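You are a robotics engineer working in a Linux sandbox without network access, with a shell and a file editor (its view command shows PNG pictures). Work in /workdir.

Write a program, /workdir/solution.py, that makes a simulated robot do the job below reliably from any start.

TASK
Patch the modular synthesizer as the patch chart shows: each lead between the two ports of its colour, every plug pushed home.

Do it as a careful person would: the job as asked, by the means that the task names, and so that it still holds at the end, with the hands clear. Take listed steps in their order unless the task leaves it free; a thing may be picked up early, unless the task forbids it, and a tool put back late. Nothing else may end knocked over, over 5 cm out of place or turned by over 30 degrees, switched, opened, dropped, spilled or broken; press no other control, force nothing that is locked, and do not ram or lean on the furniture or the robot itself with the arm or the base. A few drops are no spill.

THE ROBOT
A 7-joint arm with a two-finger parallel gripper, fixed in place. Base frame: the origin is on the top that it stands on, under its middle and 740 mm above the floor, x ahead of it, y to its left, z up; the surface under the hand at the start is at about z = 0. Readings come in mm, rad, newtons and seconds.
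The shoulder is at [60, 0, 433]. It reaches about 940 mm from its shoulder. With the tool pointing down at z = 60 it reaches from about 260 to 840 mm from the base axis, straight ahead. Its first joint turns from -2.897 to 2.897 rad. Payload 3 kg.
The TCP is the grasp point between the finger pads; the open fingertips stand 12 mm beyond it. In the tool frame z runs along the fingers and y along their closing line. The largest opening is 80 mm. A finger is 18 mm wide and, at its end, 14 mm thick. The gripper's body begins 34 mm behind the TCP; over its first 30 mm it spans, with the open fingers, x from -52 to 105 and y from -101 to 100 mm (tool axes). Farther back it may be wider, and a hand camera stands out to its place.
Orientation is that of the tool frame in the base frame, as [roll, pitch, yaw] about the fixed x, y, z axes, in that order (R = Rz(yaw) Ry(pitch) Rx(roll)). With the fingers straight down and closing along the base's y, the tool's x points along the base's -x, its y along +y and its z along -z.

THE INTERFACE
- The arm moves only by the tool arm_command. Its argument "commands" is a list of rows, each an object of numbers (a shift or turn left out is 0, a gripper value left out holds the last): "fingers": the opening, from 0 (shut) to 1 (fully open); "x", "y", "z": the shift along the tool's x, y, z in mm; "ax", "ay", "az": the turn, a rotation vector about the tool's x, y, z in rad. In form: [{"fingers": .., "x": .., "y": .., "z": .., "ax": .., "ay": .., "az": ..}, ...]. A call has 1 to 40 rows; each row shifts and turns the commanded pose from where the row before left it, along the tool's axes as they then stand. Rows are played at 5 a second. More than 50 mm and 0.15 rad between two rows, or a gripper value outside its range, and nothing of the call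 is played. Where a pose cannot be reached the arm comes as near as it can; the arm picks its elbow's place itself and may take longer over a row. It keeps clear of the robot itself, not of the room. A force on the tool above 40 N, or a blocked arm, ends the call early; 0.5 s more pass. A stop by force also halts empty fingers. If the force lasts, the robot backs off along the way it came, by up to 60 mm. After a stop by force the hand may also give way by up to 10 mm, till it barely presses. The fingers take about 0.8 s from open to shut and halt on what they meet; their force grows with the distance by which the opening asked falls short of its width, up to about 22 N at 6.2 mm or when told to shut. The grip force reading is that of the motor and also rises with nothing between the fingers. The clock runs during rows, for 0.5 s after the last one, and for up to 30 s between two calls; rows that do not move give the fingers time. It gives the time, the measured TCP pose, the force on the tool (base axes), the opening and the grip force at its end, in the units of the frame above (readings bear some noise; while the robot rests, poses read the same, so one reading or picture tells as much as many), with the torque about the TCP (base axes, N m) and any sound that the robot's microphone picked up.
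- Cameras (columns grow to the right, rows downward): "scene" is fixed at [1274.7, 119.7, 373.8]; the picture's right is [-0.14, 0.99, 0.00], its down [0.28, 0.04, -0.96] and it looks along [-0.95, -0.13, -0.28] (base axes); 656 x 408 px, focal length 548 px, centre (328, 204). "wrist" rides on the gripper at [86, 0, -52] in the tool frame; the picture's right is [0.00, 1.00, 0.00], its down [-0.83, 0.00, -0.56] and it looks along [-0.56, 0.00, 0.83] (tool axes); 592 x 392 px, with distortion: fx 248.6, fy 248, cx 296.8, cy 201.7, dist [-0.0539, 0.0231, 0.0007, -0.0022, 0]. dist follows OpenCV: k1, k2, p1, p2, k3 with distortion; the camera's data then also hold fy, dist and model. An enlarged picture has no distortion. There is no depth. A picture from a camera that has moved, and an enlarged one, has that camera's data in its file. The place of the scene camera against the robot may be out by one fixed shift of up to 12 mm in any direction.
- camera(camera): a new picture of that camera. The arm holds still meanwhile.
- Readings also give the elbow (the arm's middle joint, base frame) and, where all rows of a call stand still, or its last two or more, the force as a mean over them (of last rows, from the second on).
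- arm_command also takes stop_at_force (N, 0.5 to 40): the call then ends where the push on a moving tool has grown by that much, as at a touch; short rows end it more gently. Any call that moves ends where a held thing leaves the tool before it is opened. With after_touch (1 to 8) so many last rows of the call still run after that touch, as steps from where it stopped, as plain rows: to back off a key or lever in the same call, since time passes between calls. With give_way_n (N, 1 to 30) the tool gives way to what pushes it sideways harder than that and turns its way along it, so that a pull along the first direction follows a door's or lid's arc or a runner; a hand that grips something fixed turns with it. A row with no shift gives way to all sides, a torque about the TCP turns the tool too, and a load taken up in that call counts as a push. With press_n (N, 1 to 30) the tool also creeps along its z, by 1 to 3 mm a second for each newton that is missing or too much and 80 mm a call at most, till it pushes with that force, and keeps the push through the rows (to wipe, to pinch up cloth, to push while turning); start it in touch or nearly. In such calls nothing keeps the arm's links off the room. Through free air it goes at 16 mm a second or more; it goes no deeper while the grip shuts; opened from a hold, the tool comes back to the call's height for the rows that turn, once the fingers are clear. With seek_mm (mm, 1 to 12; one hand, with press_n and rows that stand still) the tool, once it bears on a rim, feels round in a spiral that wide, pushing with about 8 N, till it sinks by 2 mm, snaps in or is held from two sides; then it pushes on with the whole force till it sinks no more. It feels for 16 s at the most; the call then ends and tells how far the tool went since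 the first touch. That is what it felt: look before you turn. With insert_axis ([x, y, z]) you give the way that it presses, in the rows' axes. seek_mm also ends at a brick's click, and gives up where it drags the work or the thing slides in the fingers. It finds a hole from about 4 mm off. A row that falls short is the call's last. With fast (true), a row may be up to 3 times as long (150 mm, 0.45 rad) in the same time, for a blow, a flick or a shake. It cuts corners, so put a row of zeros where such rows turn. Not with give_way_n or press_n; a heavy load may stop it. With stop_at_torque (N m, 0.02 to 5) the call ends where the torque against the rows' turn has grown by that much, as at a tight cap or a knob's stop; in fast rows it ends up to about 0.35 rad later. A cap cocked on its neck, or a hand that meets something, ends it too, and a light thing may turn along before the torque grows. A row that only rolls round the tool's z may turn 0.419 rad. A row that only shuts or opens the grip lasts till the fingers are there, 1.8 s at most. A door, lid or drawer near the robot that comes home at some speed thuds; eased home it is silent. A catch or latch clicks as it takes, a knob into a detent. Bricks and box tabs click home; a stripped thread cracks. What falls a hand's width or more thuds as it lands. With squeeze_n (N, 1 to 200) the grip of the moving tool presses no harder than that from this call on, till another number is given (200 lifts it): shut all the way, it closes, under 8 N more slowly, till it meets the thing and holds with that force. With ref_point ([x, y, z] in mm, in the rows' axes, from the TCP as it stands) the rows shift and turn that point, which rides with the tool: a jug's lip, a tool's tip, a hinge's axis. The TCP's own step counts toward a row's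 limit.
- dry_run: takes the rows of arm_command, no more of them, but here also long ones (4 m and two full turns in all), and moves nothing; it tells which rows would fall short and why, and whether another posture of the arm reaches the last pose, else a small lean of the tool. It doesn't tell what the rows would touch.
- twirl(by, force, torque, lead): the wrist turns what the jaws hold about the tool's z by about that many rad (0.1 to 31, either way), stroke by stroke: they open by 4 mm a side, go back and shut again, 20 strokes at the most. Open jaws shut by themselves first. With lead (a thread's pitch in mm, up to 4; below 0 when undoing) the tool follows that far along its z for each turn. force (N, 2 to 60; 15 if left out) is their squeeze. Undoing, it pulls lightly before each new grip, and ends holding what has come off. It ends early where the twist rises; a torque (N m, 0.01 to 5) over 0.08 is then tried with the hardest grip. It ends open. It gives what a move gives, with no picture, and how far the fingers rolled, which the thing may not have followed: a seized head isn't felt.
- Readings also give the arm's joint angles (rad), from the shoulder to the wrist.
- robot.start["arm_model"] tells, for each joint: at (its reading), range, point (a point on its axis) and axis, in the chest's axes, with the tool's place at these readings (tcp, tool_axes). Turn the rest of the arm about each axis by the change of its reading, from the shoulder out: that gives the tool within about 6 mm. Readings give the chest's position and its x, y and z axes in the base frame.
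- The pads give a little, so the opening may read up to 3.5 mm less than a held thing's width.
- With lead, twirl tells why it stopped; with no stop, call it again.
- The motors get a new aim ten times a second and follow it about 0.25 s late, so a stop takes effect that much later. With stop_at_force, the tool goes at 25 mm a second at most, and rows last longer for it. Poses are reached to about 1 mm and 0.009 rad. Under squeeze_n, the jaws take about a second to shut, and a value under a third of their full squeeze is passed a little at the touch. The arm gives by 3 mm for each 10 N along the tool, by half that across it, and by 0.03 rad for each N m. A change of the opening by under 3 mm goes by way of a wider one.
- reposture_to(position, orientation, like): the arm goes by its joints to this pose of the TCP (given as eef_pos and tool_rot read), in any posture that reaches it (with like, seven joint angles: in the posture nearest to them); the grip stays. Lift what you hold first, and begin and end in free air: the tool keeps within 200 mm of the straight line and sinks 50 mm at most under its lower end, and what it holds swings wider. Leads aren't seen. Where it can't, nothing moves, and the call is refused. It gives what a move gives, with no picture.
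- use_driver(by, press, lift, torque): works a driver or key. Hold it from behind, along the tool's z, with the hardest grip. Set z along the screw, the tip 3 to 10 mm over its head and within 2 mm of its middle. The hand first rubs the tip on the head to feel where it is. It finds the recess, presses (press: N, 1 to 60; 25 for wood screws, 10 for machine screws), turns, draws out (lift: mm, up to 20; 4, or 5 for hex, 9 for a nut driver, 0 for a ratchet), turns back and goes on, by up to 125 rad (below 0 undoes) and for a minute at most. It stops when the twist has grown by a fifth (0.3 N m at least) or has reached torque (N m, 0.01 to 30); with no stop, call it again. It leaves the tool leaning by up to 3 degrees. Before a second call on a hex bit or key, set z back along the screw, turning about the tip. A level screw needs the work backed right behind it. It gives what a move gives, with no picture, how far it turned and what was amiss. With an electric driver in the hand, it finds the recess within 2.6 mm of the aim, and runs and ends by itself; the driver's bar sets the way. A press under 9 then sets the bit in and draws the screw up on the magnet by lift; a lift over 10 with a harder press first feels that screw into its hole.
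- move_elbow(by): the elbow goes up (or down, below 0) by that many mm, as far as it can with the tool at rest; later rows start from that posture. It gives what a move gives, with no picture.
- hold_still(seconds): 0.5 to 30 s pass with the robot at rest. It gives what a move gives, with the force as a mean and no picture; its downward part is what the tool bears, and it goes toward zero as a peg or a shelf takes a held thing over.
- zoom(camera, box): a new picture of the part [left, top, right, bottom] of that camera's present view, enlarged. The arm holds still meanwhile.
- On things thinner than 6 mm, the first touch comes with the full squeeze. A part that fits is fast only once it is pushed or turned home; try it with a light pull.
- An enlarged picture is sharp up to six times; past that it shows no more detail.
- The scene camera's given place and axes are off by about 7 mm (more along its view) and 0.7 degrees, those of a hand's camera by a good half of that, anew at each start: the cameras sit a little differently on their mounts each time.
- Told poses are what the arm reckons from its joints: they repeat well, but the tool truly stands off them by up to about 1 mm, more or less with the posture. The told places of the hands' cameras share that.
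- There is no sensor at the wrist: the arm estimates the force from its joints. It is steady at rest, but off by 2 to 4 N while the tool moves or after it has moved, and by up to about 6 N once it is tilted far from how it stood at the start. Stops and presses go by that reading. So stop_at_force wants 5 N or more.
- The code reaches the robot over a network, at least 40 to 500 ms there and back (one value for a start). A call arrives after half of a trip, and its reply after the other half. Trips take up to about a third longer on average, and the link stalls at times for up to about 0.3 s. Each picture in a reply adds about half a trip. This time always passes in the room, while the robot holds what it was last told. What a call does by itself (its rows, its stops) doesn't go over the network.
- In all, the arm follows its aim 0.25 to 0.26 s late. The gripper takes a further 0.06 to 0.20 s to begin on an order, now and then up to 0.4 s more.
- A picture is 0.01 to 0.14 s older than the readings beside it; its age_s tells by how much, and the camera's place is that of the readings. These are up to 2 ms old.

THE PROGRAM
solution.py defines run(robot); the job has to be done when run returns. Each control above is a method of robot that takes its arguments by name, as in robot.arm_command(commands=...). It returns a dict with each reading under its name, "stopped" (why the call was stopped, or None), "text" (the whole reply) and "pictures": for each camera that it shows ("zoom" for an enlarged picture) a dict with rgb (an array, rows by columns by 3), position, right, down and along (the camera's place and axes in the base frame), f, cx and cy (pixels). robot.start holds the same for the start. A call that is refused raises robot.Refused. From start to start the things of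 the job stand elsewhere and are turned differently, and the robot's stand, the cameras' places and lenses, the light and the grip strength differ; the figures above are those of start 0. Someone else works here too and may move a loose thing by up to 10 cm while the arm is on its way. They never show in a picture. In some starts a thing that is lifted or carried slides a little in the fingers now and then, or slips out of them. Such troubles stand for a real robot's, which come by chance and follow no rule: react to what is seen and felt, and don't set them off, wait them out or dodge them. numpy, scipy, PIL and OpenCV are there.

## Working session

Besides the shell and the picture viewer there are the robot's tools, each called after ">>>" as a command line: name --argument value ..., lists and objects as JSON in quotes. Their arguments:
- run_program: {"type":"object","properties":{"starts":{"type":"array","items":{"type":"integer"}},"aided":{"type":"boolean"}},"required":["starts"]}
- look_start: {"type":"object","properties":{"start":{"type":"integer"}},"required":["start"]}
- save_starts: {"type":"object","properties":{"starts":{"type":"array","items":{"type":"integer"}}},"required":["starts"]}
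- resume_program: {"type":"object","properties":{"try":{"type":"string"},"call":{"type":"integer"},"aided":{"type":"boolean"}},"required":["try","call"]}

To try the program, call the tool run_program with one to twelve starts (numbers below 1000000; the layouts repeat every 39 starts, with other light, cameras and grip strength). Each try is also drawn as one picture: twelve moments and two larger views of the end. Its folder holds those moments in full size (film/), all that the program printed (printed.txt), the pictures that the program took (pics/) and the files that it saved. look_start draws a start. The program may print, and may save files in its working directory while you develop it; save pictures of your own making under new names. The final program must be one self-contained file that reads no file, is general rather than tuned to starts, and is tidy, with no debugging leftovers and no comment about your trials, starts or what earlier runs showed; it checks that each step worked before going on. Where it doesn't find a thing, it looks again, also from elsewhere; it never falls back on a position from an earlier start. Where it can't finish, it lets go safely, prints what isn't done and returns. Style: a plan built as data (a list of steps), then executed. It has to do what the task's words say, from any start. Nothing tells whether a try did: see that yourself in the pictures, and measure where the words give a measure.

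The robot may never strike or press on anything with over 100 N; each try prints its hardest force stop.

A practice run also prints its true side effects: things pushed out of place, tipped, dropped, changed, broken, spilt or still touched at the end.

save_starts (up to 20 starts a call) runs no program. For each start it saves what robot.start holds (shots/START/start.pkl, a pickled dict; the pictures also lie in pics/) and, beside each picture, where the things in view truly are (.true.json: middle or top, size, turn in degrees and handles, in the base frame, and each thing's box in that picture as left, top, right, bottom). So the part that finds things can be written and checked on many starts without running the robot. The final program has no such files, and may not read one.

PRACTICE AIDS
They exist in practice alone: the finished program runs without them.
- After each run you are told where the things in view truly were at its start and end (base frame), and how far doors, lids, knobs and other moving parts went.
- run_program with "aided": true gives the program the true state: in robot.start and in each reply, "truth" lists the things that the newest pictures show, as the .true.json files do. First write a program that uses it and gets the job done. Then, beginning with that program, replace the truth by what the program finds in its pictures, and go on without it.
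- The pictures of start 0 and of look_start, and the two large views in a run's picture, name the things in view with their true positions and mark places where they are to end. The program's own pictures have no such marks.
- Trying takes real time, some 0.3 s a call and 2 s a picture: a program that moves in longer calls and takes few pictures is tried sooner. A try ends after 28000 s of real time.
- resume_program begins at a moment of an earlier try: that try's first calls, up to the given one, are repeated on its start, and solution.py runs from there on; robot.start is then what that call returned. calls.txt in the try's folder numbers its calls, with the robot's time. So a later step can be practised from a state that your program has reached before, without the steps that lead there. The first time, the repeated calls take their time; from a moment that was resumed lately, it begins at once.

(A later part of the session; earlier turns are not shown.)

View /workdir/view/m.png

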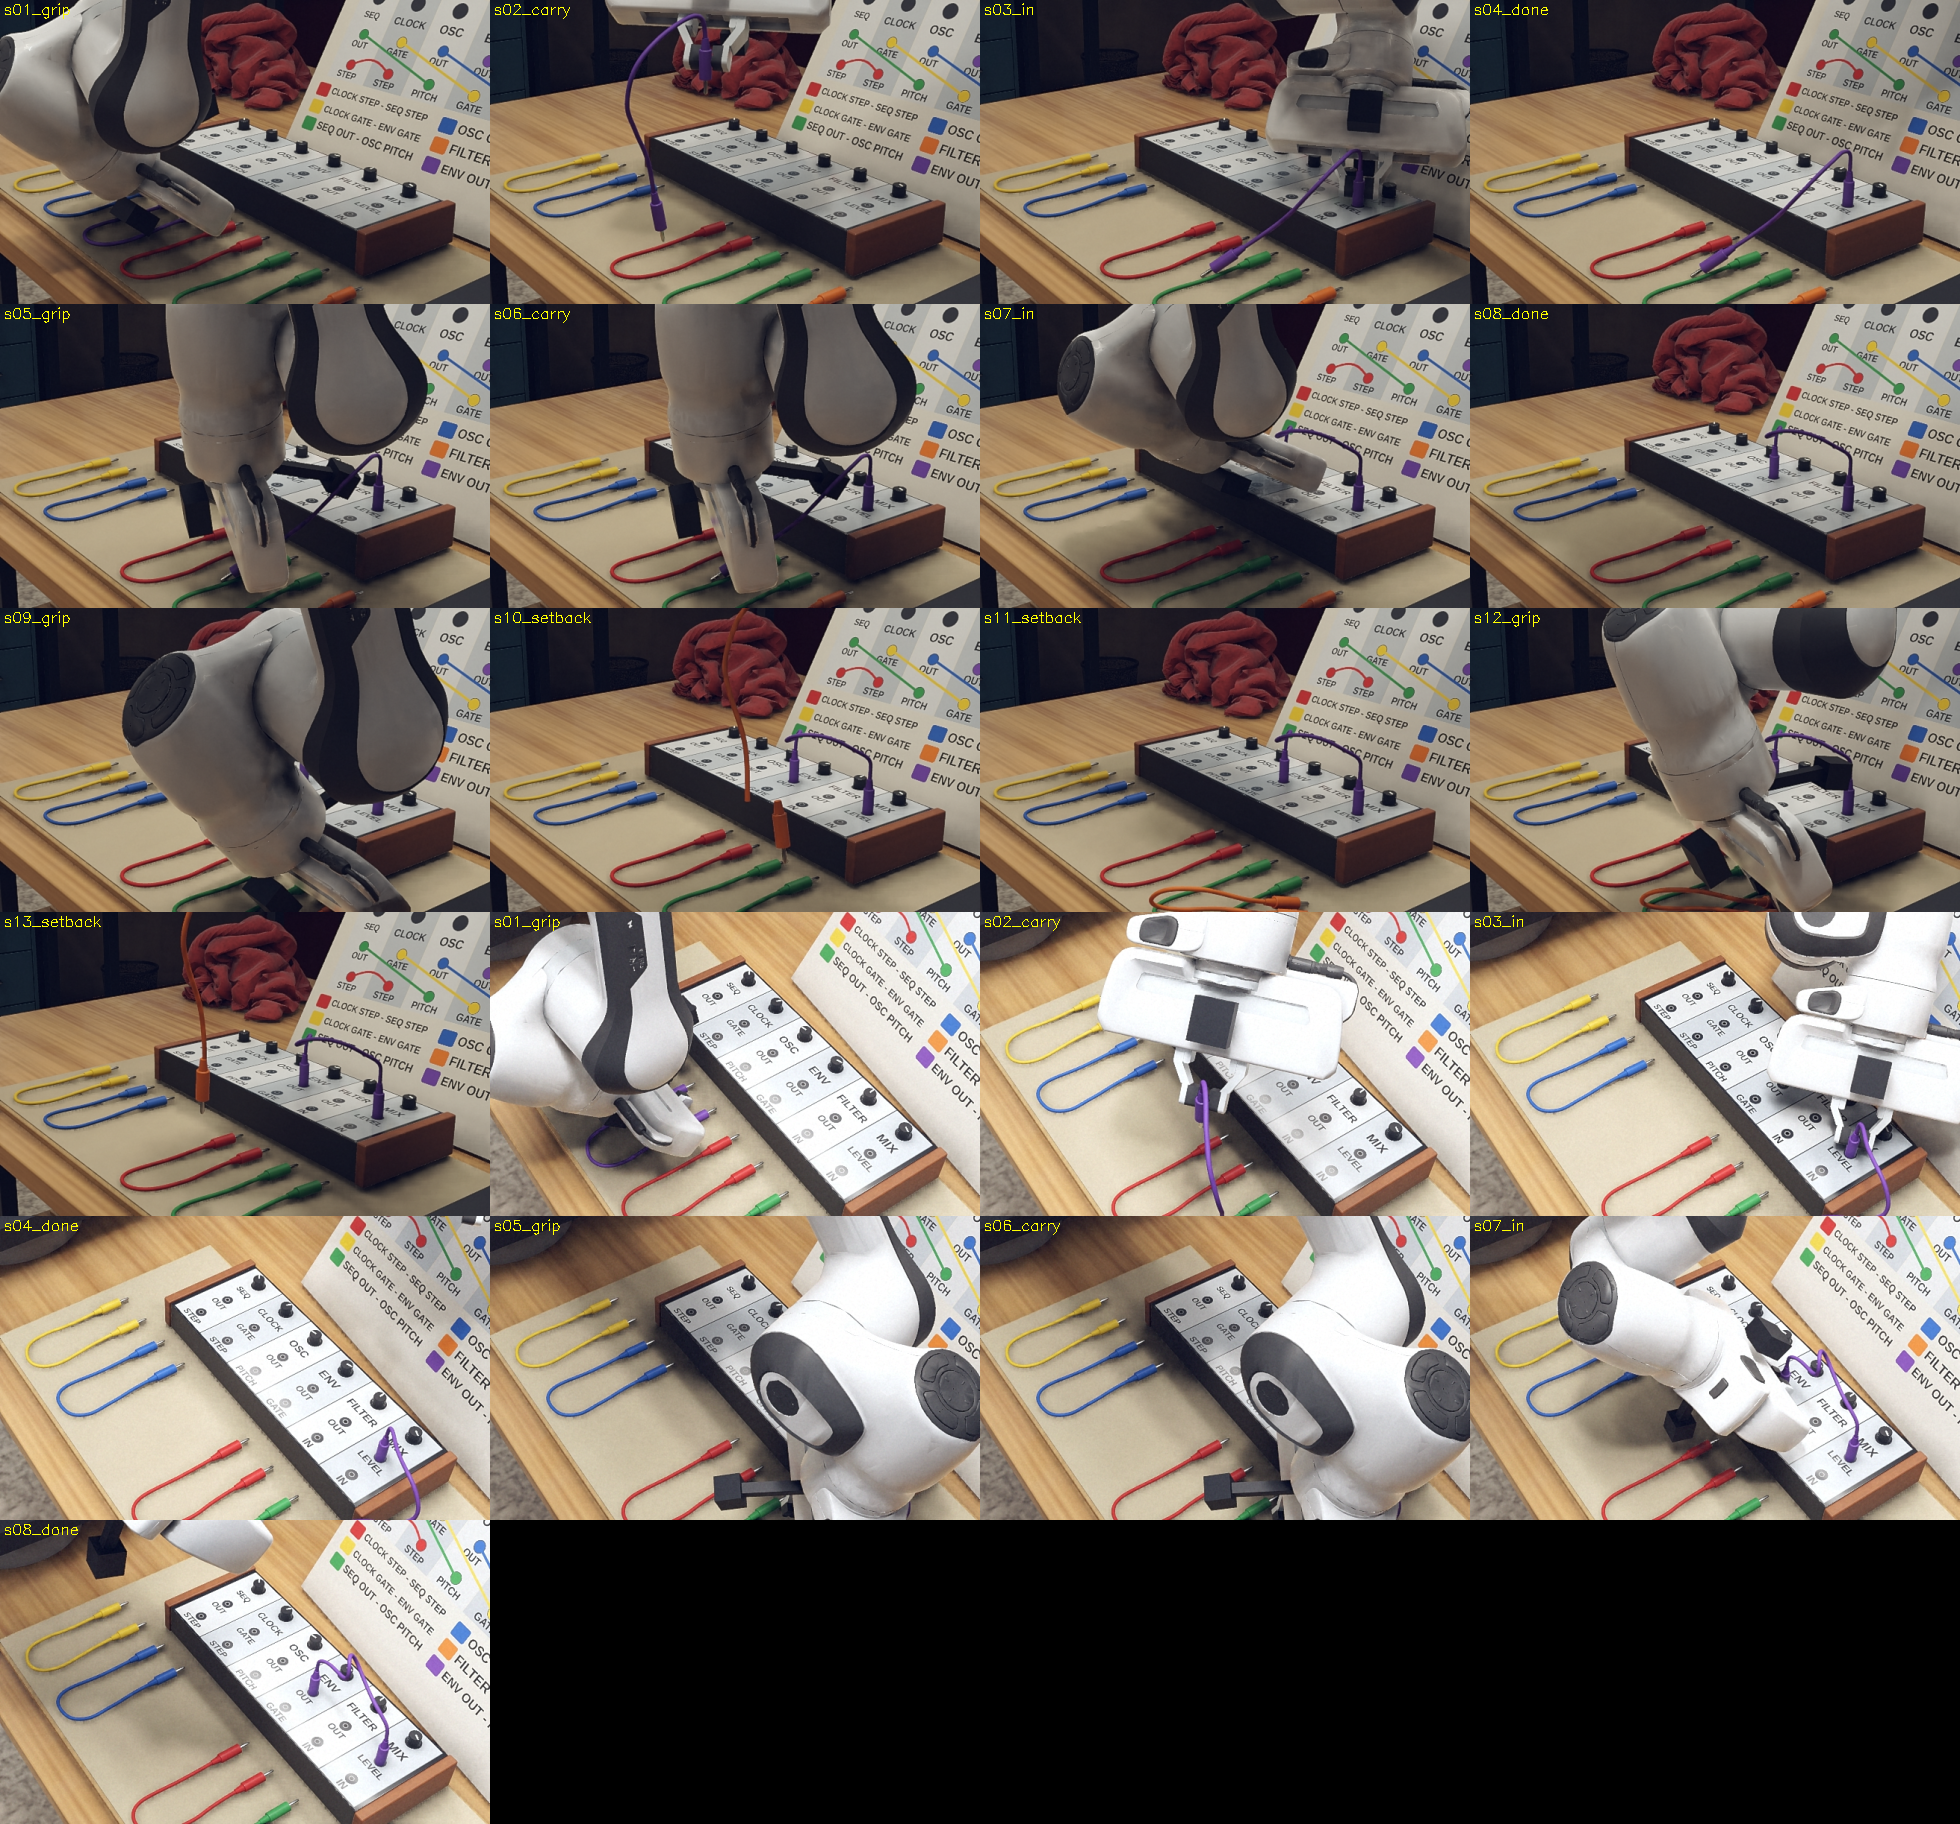

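```bash
cd /workdir && ls && ls src dev runs && wc -l src/* && cat src/a_geometry.py
```

```text
dev
pics
runs
shots
solution.py
src
start0
view
dev:
base.py
build.sh
cal0.pkl
col.py
e1.py
e2.py
e3.py
e4.py
e5.py
e6.py
e7.py
e8.py
e9.py
geo.py
hooks.py
k2.py
k3.py
kin.py
lay.py
mock.py
mont.py
offline.py
quiet.py
src_v1
sv0.pkl
sv10.pkl
sv13.pkl
sv6.pkl
t1.py
t2.py
t3.py
t4.py
t5.py
t6.py
t7.py
t8.py
t9.py
variants.py

runs:
002_start1
004_start0
005_start0
006_start0
007_start0
008_start0
008_start39
009_start0
010_start0
012_start0
012_start117
012_start156
012_start195
012_start234
012_start273
012_start312
012_start351
012_start39
012_start390
012_start429
012_start78
013_start10
013_start117
013_start156
013_start195
013_start39
013_start78
013_start8
014_start0
014_start10
014_start13
014_start6
015_start0
015_start10
015_start13
015_start6

src:
a_geometry.py
b_panel.py
c_plugs.py
d_arm.py
e_plan.py
f_job.py
  174 src/a_geometry.py
  174 src/b_panel.py
  159 src/c_plugs.py
  216 src/d_arm.py
  221 src/e_plan.py
  226 src/f_job.py
 1170 total
"""Patch a modular synthesizer as its patch chart shows.

The wrist camera finds the panel, calibrates itself on the jacks and reads the chart. The plan
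is then one step for each plug: find it, grip its barrel aslant, measure it in the fingers and
press it into its jack. Lengths are in mm and angles in rad unless a name says otherwise.
"""
import contextlib
import itertools
from collections import namedtuple

import cv2
import numpy as np
from scipy.ndimage import map_coordinates
from scipy.optimize import least_squares
from scipy.spatial.transform import Rotation

UP = np.array([0.0, 0.0, 1.0])

# The chart's card, measured from the middle of the knobs in its drawing, with the stand behind it.
CARD_LOW, CARD_HIGH = np.array([-215.0, -260.0, -160.0]), np.array([215.0, 60.0, 2.0])

# The synthesizer in its own frame: x along the modules, y towards the knobs, z = 0 on the panel.
COLUMNS, COLUMN_PITCH, ROW_PITCH = 6, 55.0, 38.0
FRONT, BACK = 0, 1
KNOB_Y, KNOB_RADIUS, KNOB_HEIGHT = 64.0, 10.0, 12.0
CASE_LOW, CASE_HIGH = np.array([-179.0, -41.0, -60.0]), np.array([179.0, 83.0, 1.0])
PANEL_HEIGHT, MAT_THICKNESS = 57.0, 11.0

# A plug: metal tip, coloured barrel, tapering strain relief.
TIP_LENGTH, BARREL_LENGTH, BARREL_RADIUS, BODY_LENGTH = 14.0, 26.0, 5.45, 36.0
TIP_RADIUS, RELIEF_RADII = 1.75, (3.8, 2.75)
GRIP_SPOT = 17.0  # how far behind the barrel's front the pads hold it

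# Hue range in degrees and least saturation, after white balance.
COLOURS = {"red": (-14, 11, 0.42), "orange": (13, 30, 0.54), "yellow": (39, 62, 0.42),
           "green": (95, 170, 0.25), "blue": (198, 240, 0.30), "purple": (247, 310, 0.25)}

CABLE_LENGTH = 245.0

# The hand as boxes in the tool frame, each from its low to its high corner.
OPENING, FINGER_CORNER = 26.0, np.array([9.0, 12.0])
FINGER_BOXES = np.array([[(-9, y, -37), (9, y + 14, 12)] for y in (OPENING / 2, -OPENING / 2 - 14)])
BODY_BOXES = np.array([[(x0, -half, z0), (x1, half, z1)] for x0, x1, half, z0, z1 in (
    (-20, 20, 101, -66, -37), (-31, 31, 101, -100, -66), (-52, -29, 18, -89, -50), (31, 80, 15, -100, -80),
    (78, 102, 15, -90, -57), (100, 114, 15, -82, -66), (-42, 42, 42, -260, -100))])
WRIST_LENGTH, HUB_HEIGHT = 207.0, 350.0

Port = namedtuple("Port", "column row")
Plug = namedtuple("Plug", "front axis")  # middle of the barrel's front face; direction of the tip
PORTS = [Port(column, row) for column in range(COLUMNS) for row in (FRONT, BACK)]


class Setback(Exception):
    """Something didn't go as meant; the step may be tried again."""


# ---------------------------------------------------------------- geometry

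def unit(vector):
    return np.asarray(vector, float) / np.linalg.norm(vector)


def turn(rotation_vector):
    return Rotation.from_rotvec(rotation_vector).as_matrix()


def turn_of(matrix):
    return Rotation.from_matrix(matrix).as_rotvec()


def azimuth(vector):
    return np.arctan2(vector[1], vector[0])


def level(angle):
    return np.array([np.cos(angle), np.sin(angle), 0.0])


def wrapped(angle, low=-np.pi):
    return (angle - low) % (2 * np.pi) + low


def axes_from(z, x):
    """Right-handed axes with this z, and x as near to the given one as can be."""
    z = unit(z)
    x = unit(x - z * np.dot(x, z))
    return np.column_stack([x, np.cross(z, x), z])


class Pose(namedtuple("Pose", "at axes")):
    """A rigid frame."""

    def __matmul__(self, other):
        return Pose(self.place(other.at), self.axes @ other.axes)

    def inverse(self):
        return Pose(-self.at @ self.axes, self.axes.T)

    def place(self, points):
        return self.at + np.asarray(points, float) @ self.axes.T

    def local(self, points):
        return (np.asarray(points, float) - self.at) @ self.axes

    def shifted(self, by):
        return Pose(self.at + by, self.axes)

    def at_height(self, z):
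        return self.shifted(UP * (z - self.at[2]))

    def carry(self, plug):
        return Plug(self.place(plug.front), self.axes @ plug.axis)


def jack_spot(port):
    return np.array([(port.column - (COLUMNS - 1) / 2) * COLUMN_PITCH, (port.row - 0.5) * ROW_PITCH, 0])


def knob_spots():
    return np.array([[jack_spot(Port(column, BACK))[0], KNOB_Y, 0] for column in range(COLUMNS)])


def tip_of(plug):
    return plug.front + plug.axis * TIP_LENGTH


def middle_of(plug):
    return plug.front - plug.axis * BARREL_LENGTH / 2


class View:
    """A picture of the wrist camera with its lens model."""

    def __init__(self, picture, correction=np.zeros(6)):
        left, _, right = np.linalg.svd(np.column_stack([picture[k] for k in ("right", "down", "along")]))
        self.rgb = picture["rgb"]
        self.told = Pose(np.array(picture["position"], float), left @ right)
        self.focal = np.array([picture["f"], picture.get("fy", picture["f"])], float)
        self.centre = np.array([picture["cx"], picture["cy"]], float) - 0.5
        self.distortion = np.array(picture.get("dist", np.zeros(5)), float)
        self.correct(correction)

    def correct(self, correction):
        """Apply the error of the camera's mount: a shift and a turn in the camera's axes."""
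        self.pose = self.told @ Pose(correction[:3], turn(correction[3:]))

    def project(self, points):
        """Pixels and depths of base-frame points."""
        seen = self.pose.local(points)
        depth = np.maximum(seen[..., 2], 1.0)
        x, y = seen[..., 0] / depth, seen[..., 1] / depth
        k1, k2, p1, p2, k3 = self.distortion
        r2 = np.minimum(x * x + y * y, 3.0)
        gain = 1 + r2 * (k1 + r2 * (k2 + r2 * k3))
        bent = np.stack([x * gain + 2 * p1 * x * y + p2 * (r2 + 2 * x * x),
                         y * gain + 2 * p2 * x * y + p1 * (r2 + 2 * y * y)], -1)
        return bent * self.focal + self.centre, depth

    def shows(self, pixels):
        return ((pixels > 1) & (pixels < np.array(self.rgb.shape[1::-1]) - 2)).all(-1)

    def rays(self, pixels):
        flat = ((np.asarray(pixels, float) - self.centre) / self.focal).reshape(-1, 1, 2)
        flat = cv2.undistortPoints(flat, np.eye(3), self.distortion).reshape(-1, 2)
        rays = np.column_stack([flat, np.ones(len(flat))]) @ self.pose.axes.T
        return rays / np.linalg.norm(rays, axis=1, keepdims=True)

    def flatten(self, plane, xs, ys):
        """The picture as it would look painted on the xy plane of that frame."""
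        x, y = np.meshgrid(xs, ys)
        pixels = self.project(plane.place(np.stack([x, y, 0 * x], -1)))[0].astype(np.float32)
        return cv2.remap(self.rgb, pixels[..., 0], pixels[..., 1], cv2.INTER_CUBIC)
```

```bash
cd /workdir && cat src/b_panel.py src/c_plugs.py
```

```text
# ---------------------------------------------------------------- panel and chart

def disc_match(image, radius, margin, step, ring=False):
    """For each pixel, how much it looks like the middle of a dark disc."""
    half = int(round((radius + margin) / step))
    r = np.hypot(*np.mgrid[-half:half + 1, -half:half + 1]) * step
    template = np.clip((r - radius) / step + 0.5, 0, 1) + (0.5 * ((r > 2) & (r < 2.8)) if ring else 0)
    grey = image.astype(np.float32).mean(2)
    match = cv2.matchTemplate(grey, cv2.GaussianBlur(template.astype(np.float32), (0, 0), 1), cv2.TM_CCOEFF_NORMED)
    contrast = cv2.GaussianBlur(grey, (0, 0), half) - cv2.GaussianBlur(grey, (0, 0), half / 3)
    return np.where(contrast > 2, np.pad(np.nan_to_num(match), half), 0).astype(np.float32)


def match_panel(view):
    """Score and frame of the best match of the panel's pattern of jacks and knobs."""
    step, reach = 2.0, 100
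    xs = np.arange(-1000, 1000, step)
    flat = view.flatten(Pose(UP * PANEL_HEIGHT, np.eye(3)), xs, xs)
    jacks = cv2.dilate(np.maximum(disc_match(flat, 6.5, 4, step), 0), np.ones((3, 3)))
    knobs = cv2.dilate(np.maximum(disc_match(flat, KNOB_RADIUS + 1, 5, step), 0), np.ones((7, 7)))
    rows, columns = np.nonzero(cv2.blur((jacks > 0.6).astype(np.float32), (81, 81)) > 0.015)
    inside = (np.minimum(rows, columns) >= reach) & (np.maximum(rows, columns) < len(xs) - reach)
    rows, columns = rows[inside], columns[inside]
    parts = [(jacks, jack_spot(port)) for port in PORTS] + [(knobs, spot) for spot in knob_spots()]
    best = (0.0, None)
    for yaw in np.radians(np.arange(0, 360, 2)) if len(rows) else []:
        axes, score = turn(UP * yaw), 0
        for response, spot in parts:
            dx, dy, _ = np.round(axes @ spot / step).astype(int)
            score = score + response[rows + dy, columns + dx] / len(parts)
        k = np.argmax(score)
        if score[k] > best[0]:
            best = (score[k], Pose(np.array([xs[columns[k]], xs[rows[k]], PANEL_HEIGHT]), axes))
    return best


def sight_jacks(view, panel, reach):
    """The pixel of each empty jack that shows within `reach` of where it is expected."""
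    step, sightings = 0.5, {}
    span = np.arange(-reach - 9, reach + 9.1, step)
    for port in PORTS:
        plane = panel.shifted(panel.axes @ jack_spot(port))
        if not view.shows(view.project(plane.at)[0]):
            continue
        match = disc_match(view.flatten(plane, span, span), 6.5, 2, step, ring=True)
        row, column = np.unravel_index(np.argmax(match), match.shape)
        if match[row, column] > 0.78 and max(abs(span[row]), abs(span[column])) < reach:
            weight = np.maximum(match[row - 2:row + 3, column - 2:column + 3] - match[row, column] + 0.08, 0)
            x = weight.sum(0) @ span[column - 2:column + 3] / weight.sum()
            y = weight.sum(1) @ span[row - 2:row + 3] / weight.sum()
            sightings[port] = view.project(plane.place([x, y, 0]))[0]
    return sightings


def adjust_panel(views, panel, correction, reach):
    """Fit the panel's frame and the camera's mount error to the jacks in all the views."""
    sightings = [(view, sight_jacks(view, panel, reach)) for view in views]
    sightings = [(view, seen) for view, seen in sightings if len(seen) >= 3]
    if len(sightings) < 3:
        raise Setback("too few jacks show")

    def misfit(x):
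        frame = Pose(x[6:9], turn(UP * x[9]))
        errors = []
        for view, seen in sightings:
            view.correct(x[:6])
            pixels = view.project(frame.place([jack_spot(port) for port in seen]))[0]
            errors.append((pixels - list(seen.values())).ravel() / 0.3)
        return np.concatenate(errors + [x[:3] / 4, x[3:6] / 0.01])

    start = np.r_[correction, panel.at, azimuth(panel.axes[:, 0])]
    fit = least_squares(misfit, start, loss="soft_l1", x_scale=[1] * 3 + [0.005] * 3 + [1] * 3 + [0.005])
    trace("adjust", [len(s) for _, s in sightings], fit.x[:3], fit.x[3:6] * 1000, fit.x[6:], np.median(np.abs(fit.fun)))  #DEV
    if np.median(np.abs(fit.fun)) > 2:
        raise Setback("the views of the panel disagree")
    for view in views:
        view.correct(fit.x[:6])
    return Pose(fit.x[6:9], turn(UP * fit.x[9])), fit.x[:6]


def white_gains(views, panel):
    """The colour cast, from the grey of the panel."""
    pixels = np.vstack([view.flatten(panel, np.arange(-150, 150, 5), np.arange(-30, 50, 5)).reshape(-1, 3)
                        for view in views]).astype(float)
    pixels = pixels[(pixels.min(1) > 70) & (pixels.max(1) < 245)]
    return np.median(pixels / pixels.mean(1, keepdims=True), 0)


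def colour_field(rgb, colour, gains, highlight_area):
    """Each pixel's distance from the edge of that colour's patches, positive inside them."""
    hue, saturation, value = cv2.split(cv2.cvtColor((rgb / gains / 255).astype(np.float32), cv2.COLOR_RGB2HSV))
    low, high, least = COLOURS[colour]
    mask = (((hue - low) % 360 < high - low) & (saturation > least) & (value > 0.1)).astype(np.uint8)
    mask = cv2.medianBlur(cv2.morphologyEx(mask, cv2.MORPH_CLOSE, np.ones((3, 3))), 3)
    _, labels, stats, _ = cv2.connectedComponentsWithStats(1 - mask, connectivity=4)
    mask[stats[labels, cv2.CC_STAT_AREA] < highlight_area] = 1
    inside, outside = (np.minimum(cv2.distanceTransform(m, cv2.DIST_L2, cv2.DIST_MASK_PRECISE), 500)
                       for m in (mask, 1 - mask))
    return np.where(mask, inside - 0.5, 0.5 - outside)


def peaks(field, least, spacing):
    """Columns and rows of the field's local maxima, highest first."""
    rows, columns = np.nonzero((field >= least) & (field == cv2.dilate(field, np.ones((3, 3)))))
    found = []
    for k in np.argsort(-field[rows, columns])[:3000]:
        if all(np.hypot(columns[k] - x, rows[k] - y) > spacing for x, y in found):
            found.append((columns[k], rows[k]))
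            if len(found) == 80:
                break
    return np.array(found, int).reshape(-1, 2)


def find_chart(views, panel):
    """The frame of the card behind the synthesizer: x along it, y up it, z out of its face."""
    sift, points = cv2.SIFT_create(contrastThreshold=0.02), []
    features = [sift.detectAndCompute(cv2.cvtColor(view.rgb, cv2.COLOR_RGB2GRAY), None) for view in views]
    for i, j in itertools.combinations(range(len(views)), 2):
        pairs = [m for m, n in cv2.BFMatcher().knnMatch(features[i][1], features[j][1], k=2)
                 if m.distance < 0.8 * n.distance]
        if not pairs:
            continue
        a = views[i].rays([features[i][0][m.queryIdx].pt for m in pairs])
        b = views[j].rays([features[j][0][m.trainIdx].pt for m in pairs])
        base, normal = views[j].pose.at - views[i].pose.at, np.cross(a, b)
        size = np.maximum(np.linalg.norm(normal, axis=1), 1e-6)
        reach = (np.cross(base, b) * normal).sum(1) / size ** 2
        meet = (np.abs(normal @ base) / size < 3) & (reach > 100) & (reach < 800)
        points += list(views[i].pose.at + a[meet] * reach[meet, None])
    points = np.array([p for p in points if 20 < p[2] < 400 and panel.local(p)[1] > CASE_HIGH[1] + 10])
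    if len(points) < 20:
        raise Setback("no chart shows behind the synthesizer")
    best, random = np.zeros(len(points), bool), np.random.default_rng(0)
    for _ in range(400):
        p, q, r = points[random.choice(len(points), 3, replace=False)]
        normal = np.cross(q - p, r - p)
        on_plane = np.abs((points - p) @ normal) < 3 * np.linalg.norm(normal)
        best = on_plane if on_plane.sum() > best.sum() else best
    if best.sum() < 15:
        raise Setback("the chart's face wasn't found")
    middle = points[best].mean(0)
    normal = np.linalg.svd(points[best] - middle, full_matrices=False)[2][2]
    normal *= np.sign(normal @ (views[0].pose.at - middle))
    trace("chart", len(points), best.sum(), panel.local(middle), normal @ panel.axes)  #DEV
    return Pose(middle, axes_from(normal, np.cross(UP, normal)))


def read_chart(view, chart, gains):
    """The two ports of each colour, and the card's frame moved to the middle of the drawing's row of knobs."""
    xs, ys = np.arange(-320, 320), np.arange(-200, 220)
    flat = view.flatten(chart, xs, ys)
    dark = disc_match(flat, 10.5, 5, 1)
    knobs = peaks(np.where(np.ptp(flat, axis=2) < 45, dark, 0).astype(np.float32), 0.7, 20)
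    lines = [knobs[np.abs(knobs[:, 1] - y) < 8] for y in knobs[:, 1]]
    lines = [line[np.argsort(line[:, 0])] for line in lines if len(line) == COLUMNS]
    lines = [line for line in lines if np.ptp(np.diff(line[:, 0])) < 8]
    if not lines:
        raise Setback("the chart's row of knobs doesn't show")
    knob_x, knob_y = lines[0][:, 0], int(lines[0][:, 1].mean())
    hue, saturation, _ = cv2.split(cv2.cvtColor((cv2.blur(flat, (5, 5)) / gains / 255).astype(np.float32), cv2.COLOR_RGB2HSV))
    # The two rows of ports are the first heights below the knobs at which every column is coloured.
    coloured = cv2.erode(saturation, np.ones((7, 7)))[:knob_y, knob_x].min(1)
    rows = sorted(y for _, y in peaks(coloured[:, None], max(0.17, 0.6 * coloured.max()), 20))[-2:]
    middles = np.array([(low + high) / 2 for low, high, _ in COLOURS.values()])
    patch = {colour: () for colour in COLOURS}
    for port in PORTS if len(rows) == 2 else []:
        misses = np.abs(wrapped(np.radians(hue[rows[port.row], knob_x[port.column]] - middles)))
        patch[list(COLOURS)[np.argmin(misses)]] += (port,)
    trace("read", knob_y - np.array(rows), coloured[rows], hue[rows][:, knob_x].round())  #DEV
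    if any(len(ports) != 2 for ports in patch.values()):
        raise Setback("the chart couldn't be read")
    return patch, chart.shifted(chart.axes @ [xs[0] + knob_x.mean(), ys[knob_y], 0])


# ---------------------------------------------------------------- plugs

class Silhouette:
    """One colour's patches in one view."""

    def __init__(self, view, colour, gains):
        self.view = view
        doubled = cv2.resize(view.rgb, None, fx=2, fy=2, interpolation=cv2.INTER_CUBIC)
        field = colour_field(doubled, colour, gains, (view.focal[0] / 10) ** 2)
        self.field = cv2.GaussianBlur(field, (0, 0), 0.8) / 2

    def inset(self, points):
        """How far inside the patches the points appear, in mm at their own distance."""
        pixels, depth = self.view.project(points)
        spots = np.moveaxis(pixels[..., ::-1] * 2 + 0.5, -1, 0)
        return map_coordinates(self.field, spots, order=1, mode="nearest") * depth / self.view.focal[0]

    def shows(self, points):
        return self.view.shows(self.view.project(points)[0])


def outline(plug, eye):
    """Points on the plug's outline as seen from `eye`, and which of them aren't hidden by the barrel."""
    sight = eye - middle_of(plug)
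    facing = unit(sight) @ plug.axis
    across = sight - plug.axis * (sight @ plug.axis)
    near = unit(across)
    side = np.cross(plug.axis, near)
    back = np.r_[np.linspace(1.5, BARREL_LENGTH - 2, 8), BARREL_LENGTH + np.array([3, 5.5, 8])]
    radius = np.where(back < BARREL_LENGTH, BARREL_RADIUS, np.interp(back, [BARREL_LENGTH, BODY_LENGTH], RELIEF_RADII))
    lean = np.minimum(radius / np.linalg.norm(across), 0.9)
    middles = plug.front - np.outer(back, plug.axis) + np.outer(radius * lean, near)
    widths = np.outer(radius * np.sqrt(1 - lean ** 2), side)
    bulge = -np.sign((eye - plug.front) @ plug.axis)
    rim = [plug.front + BARREL_RADIUS * (bulge * np.cos(a) * near + np.sin(a) * side)
           for a in (-0.9, -0.7, -0.5, 0.5, 0.7, 0.9)]
    clear = (back < BARREL_LENGTH) | ((back - BARREL_LENGTH) * np.sqrt(1 - facing ** 2) > 4.5 * abs(facing) + 1)
    return np.vstack([middles + widths, middles - widths, rim]), np.r_[clear, clear, [True] * len(rim)]


def nudged(plug, x):
    """The plug shifted by x[:3] and turned about its middle by x[3:6]."""
    axis = turn(x[3:6]) @ plug.axis
    return Plug(middle_of(plug) + x[:3] + axis * BARREL_LENGTH / 2, axis)


def fit_plug(silhouettes, plug):
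    """Fit the plug's outline to the views. Also gives the share of the outline that matches in each."""
    def errors(guess):
        result = []
        for silhouette in silhouettes:
            points, clear = outline(guess, silhouette.view.pose.at)
            result.append(np.where(clear & silhouette.shows(points), silhouette.inset(points), np.nan))
        return np.array(result)

    def misfit(x):
        return np.r_[np.nan_to_num(errors(nudged(plug, x)) - x[6]).ravel(), x[:3] / 30, x[3:6] / 2, x[6] * 3]

    x = np.zeros(7)
    for scale in (1.5, 0.4):
        x = least_squares(misfit, x + 1e-3, loss="cauchy", f_scale=scale, x_scale=[1] * 3 + [0.07] * 3 + [1],
                          max_nfev=25).x
    error = np.abs(errors(nudged(plug, x)) - x[6])
    return nudged(plug, x), (error < 0.9).sum(1) / np.maximum(np.isfinite(error).sum(1), 15)


def sphere_directions(count):
    k = np.arange(count) + 0.5
    z = 1 - 2 * k / count
    return np.column_stack([np.sqrt(1 - z * z) * np.cos(2.39996 * k), np.sqrt(1 - z * z) * np.sin(2.39996 * k), z])


def find_plugs(silhouettes, wanted):
    """The plugs that all the views agree on, among the places for which `wanted` holds."""
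    def thickness(points):
        insets = np.array([np.where(s.shows(points), s.inset(points), np.nan) for s in silhouettes])
        return np.where(np.isfinite(insets).sum(0) >= 2, np.fmin.reduce(insets, axis=0), -9)

    seeds = []
    for silhouette in silhouettes:
        spots = peaks(silhouette.field, 1.8, 10)
        if len(spots):
            rays = silhouette.view.rays((spots - 0.5) / 2)
            points = silhouette.view.pose.at + rays[:, None] * np.arange(60, 520, 1.5)[:, None]
            thick = np.where(wanted(points), thickness(points), -9)
            thick = np.minimum(thick, 2 * BARREL_RADIUS + 2 - thick)
            seeds += [(t.max(), p[np.argmax(t)]) for t, p in zip(thick, points) if t.max() > 3]

    backs = np.array([-6, -3, 0, 3, 7, 13, 19, 23, 30, 35, 42])
    profile = np.array([-3, -3, 0, 3, 5, 5, 5, 5, 3.3, 2.7, 1.9])
    axes, shifts = sphere_directions(400), np.arange(4, 24, 3)
    plugs, tried = [], []
    for _, seed in sorted(seeds, key=lambda item: -item[0]):
        if len(tried) == 8 or any(np.linalg.norm(seed - p) < 9 for p in tried) \
                or any(np.linalg.norm(seed - middle_of(p)) < 16 for p in plugs):
            continue
        tried.append(seed)
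        points = seed + axes[:, None, None] * (shifts[:, None] - backs)[..., None]
        cost = np.abs(np.maximum(thickness(points), -3) - profile).sum(-1)
        a, s = np.unravel_index(np.argmin(cost), cost.shape)
        fits = [fit_plug(silhouettes, Plug(seed + axes[a] * along, axes[a] * sense))
                for along, sense in ((shifts[s], 1), (shifts[s] - BARREL_LENGTH, -1))]
        plug, shares = max(fits, key=lambda fit: fit[1].sum())
        trace("  cand", seed, plug.front, plug.axis, shares)  #DEV
        if np.sort(shares)[-2:].mean() > 0.72 and shares.mean() > 0.5 \
                and all(np.linalg.norm(middle_of(plug) - middle_of(p)) > 9 for p in plugs):
            plugs.append(plug)
    return plugs


def plug_edges(facing):
    """Edge points (along the axis from the front, to the eye's side, across), their outward directions and weights."""
    hidden = BARREL_RADIUS * abs(facing) / np.sqrt(1 - facing ** 2)
    sides = [(along, BARREL_RADIUS, 0.6) for along in np.linspace(-1.5, 2 - BARREL_LENGTH, 8)]
    sides += [(along, TIP_RADIUS, 0.6) for along in (2, 5, 8, 11) if facing > 0 or along > hidden + 1]
    sides += [(-BARREL_LENGTH - back, np.interp(back, [0, BODY_LENGTH - BARREL_LENGTH], RELIEF_RADII), 0.6)
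              for back in (2, 5, 8) if facing < 0 or back > hidden + 1]
    edges = [([along, 0, side * radius], [0, 0, side], weight) for along, radius, weight in sides for side in (-1, 1)]
    for along, a in itertools.product((0, -BARREL_LENGTH), np.linspace(-1.05, 1.05, 7)):
        rim = np.array([0, np.cos(a), np.sin(a)])
        edges.append((rim * BARREL_RADIUS + [along, 0, 0], [np.sqrt(1 - facing ** 2), *(-facing * rim[1:])], 1))
    if facing > 0 or TIP_LENGTH > hidden + 3:
        edges.append(([TIP_LENGTH, 0, 0], [1, 0, 0], 2))
    return [np.array(column, float) for column in zip(*edges)]


def fit_held(view, hand, held):
    """The plug between the fingers, in the tool frame, from the picture's edges."""
    sight = unit(hand.local(view.pose.at) - middle_of(held))
    near = unit((sight - held.axis * (sight @ held.axis)) * [1, 0, 1])
    axes = np.column_stack([held.axis, near, [0, 1, 0]])
    points, normals, weights = plug_edges(sight @ held.axis)
    pivot = np.array([-GRIP_SPOT, 0, 0])
    logs = np.log(view.rgb.astype(np.float32) + 12)

    def moved(points, x):
        """For each row of x: slid by its first three numbers, and turned between the pads by the last."""
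        (along, aside, across), cos, sin = (points - pivot).T, np.cos(x[:, 3:]), np.sin(x[:, 3:])
        turned = np.stack([along * cos - aside * sin, along * sin + aside * cos, across + 0 * cos], -1)
        return held.front + (turned + pivot + x[:, None, :3]) @ axes.T

    def scores(x, image, width):
        pixels = [view.project(hand.place(moved(points + normals * side * width, x)))[0].astype(np.float32) for side in (-1, 1)]
        inner, outer = (cv2.remap(image, p[..., 0], p[..., 1], cv2.INTER_LINEAR, borderMode=cv2.BORDER_REPLICATE) for p in pixels)
        contrast = np.linalg.norm(inner - outer, axis=-1)
        return (contrast / (contrast + 0.35)) @ weights / weights.sum() - 0.02 * np.hypot(np.linalg.norm(x / [5, 3, 1.2, 0.2], axis=1), 0.3)

    best = np.zeros(4)
    for spans, counts, blur, width in (((9, 6, 1.2, 0.4), (23, 15, 5, 15), 2.0, 0.55), ((1.2, 1.2, 0.4, 0.08), (9, 9, 5, 9), 1.2, 0.3),
                                       ((0.4, 0.5, 0.12, 0.03), (9, 9, 5, 9), 1.0, 0.2)):
        grid = best + np.array(list(itertools.product(*(np.linspace(-s, s, n) for s, n in zip(spans, counts)))))
        score = scores(grid, cv2.GaussianBlur(logs, (0, 0), blur), width)
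        best = grid[np.argmax(score)]
    trace("held", best[:3], np.degrees(best[3]), score.max())  #DEV
    global _edges; _edges = view.project(hand.place(moved(points, best[None])))[0][0]  #DEV
    front, ahead = moved(np.array([[0.0, 0, 0], [1, 0, 0]]), best[None] * [1, 1, 0, 1])[0]
    return Plug(front, ahead - front)
```

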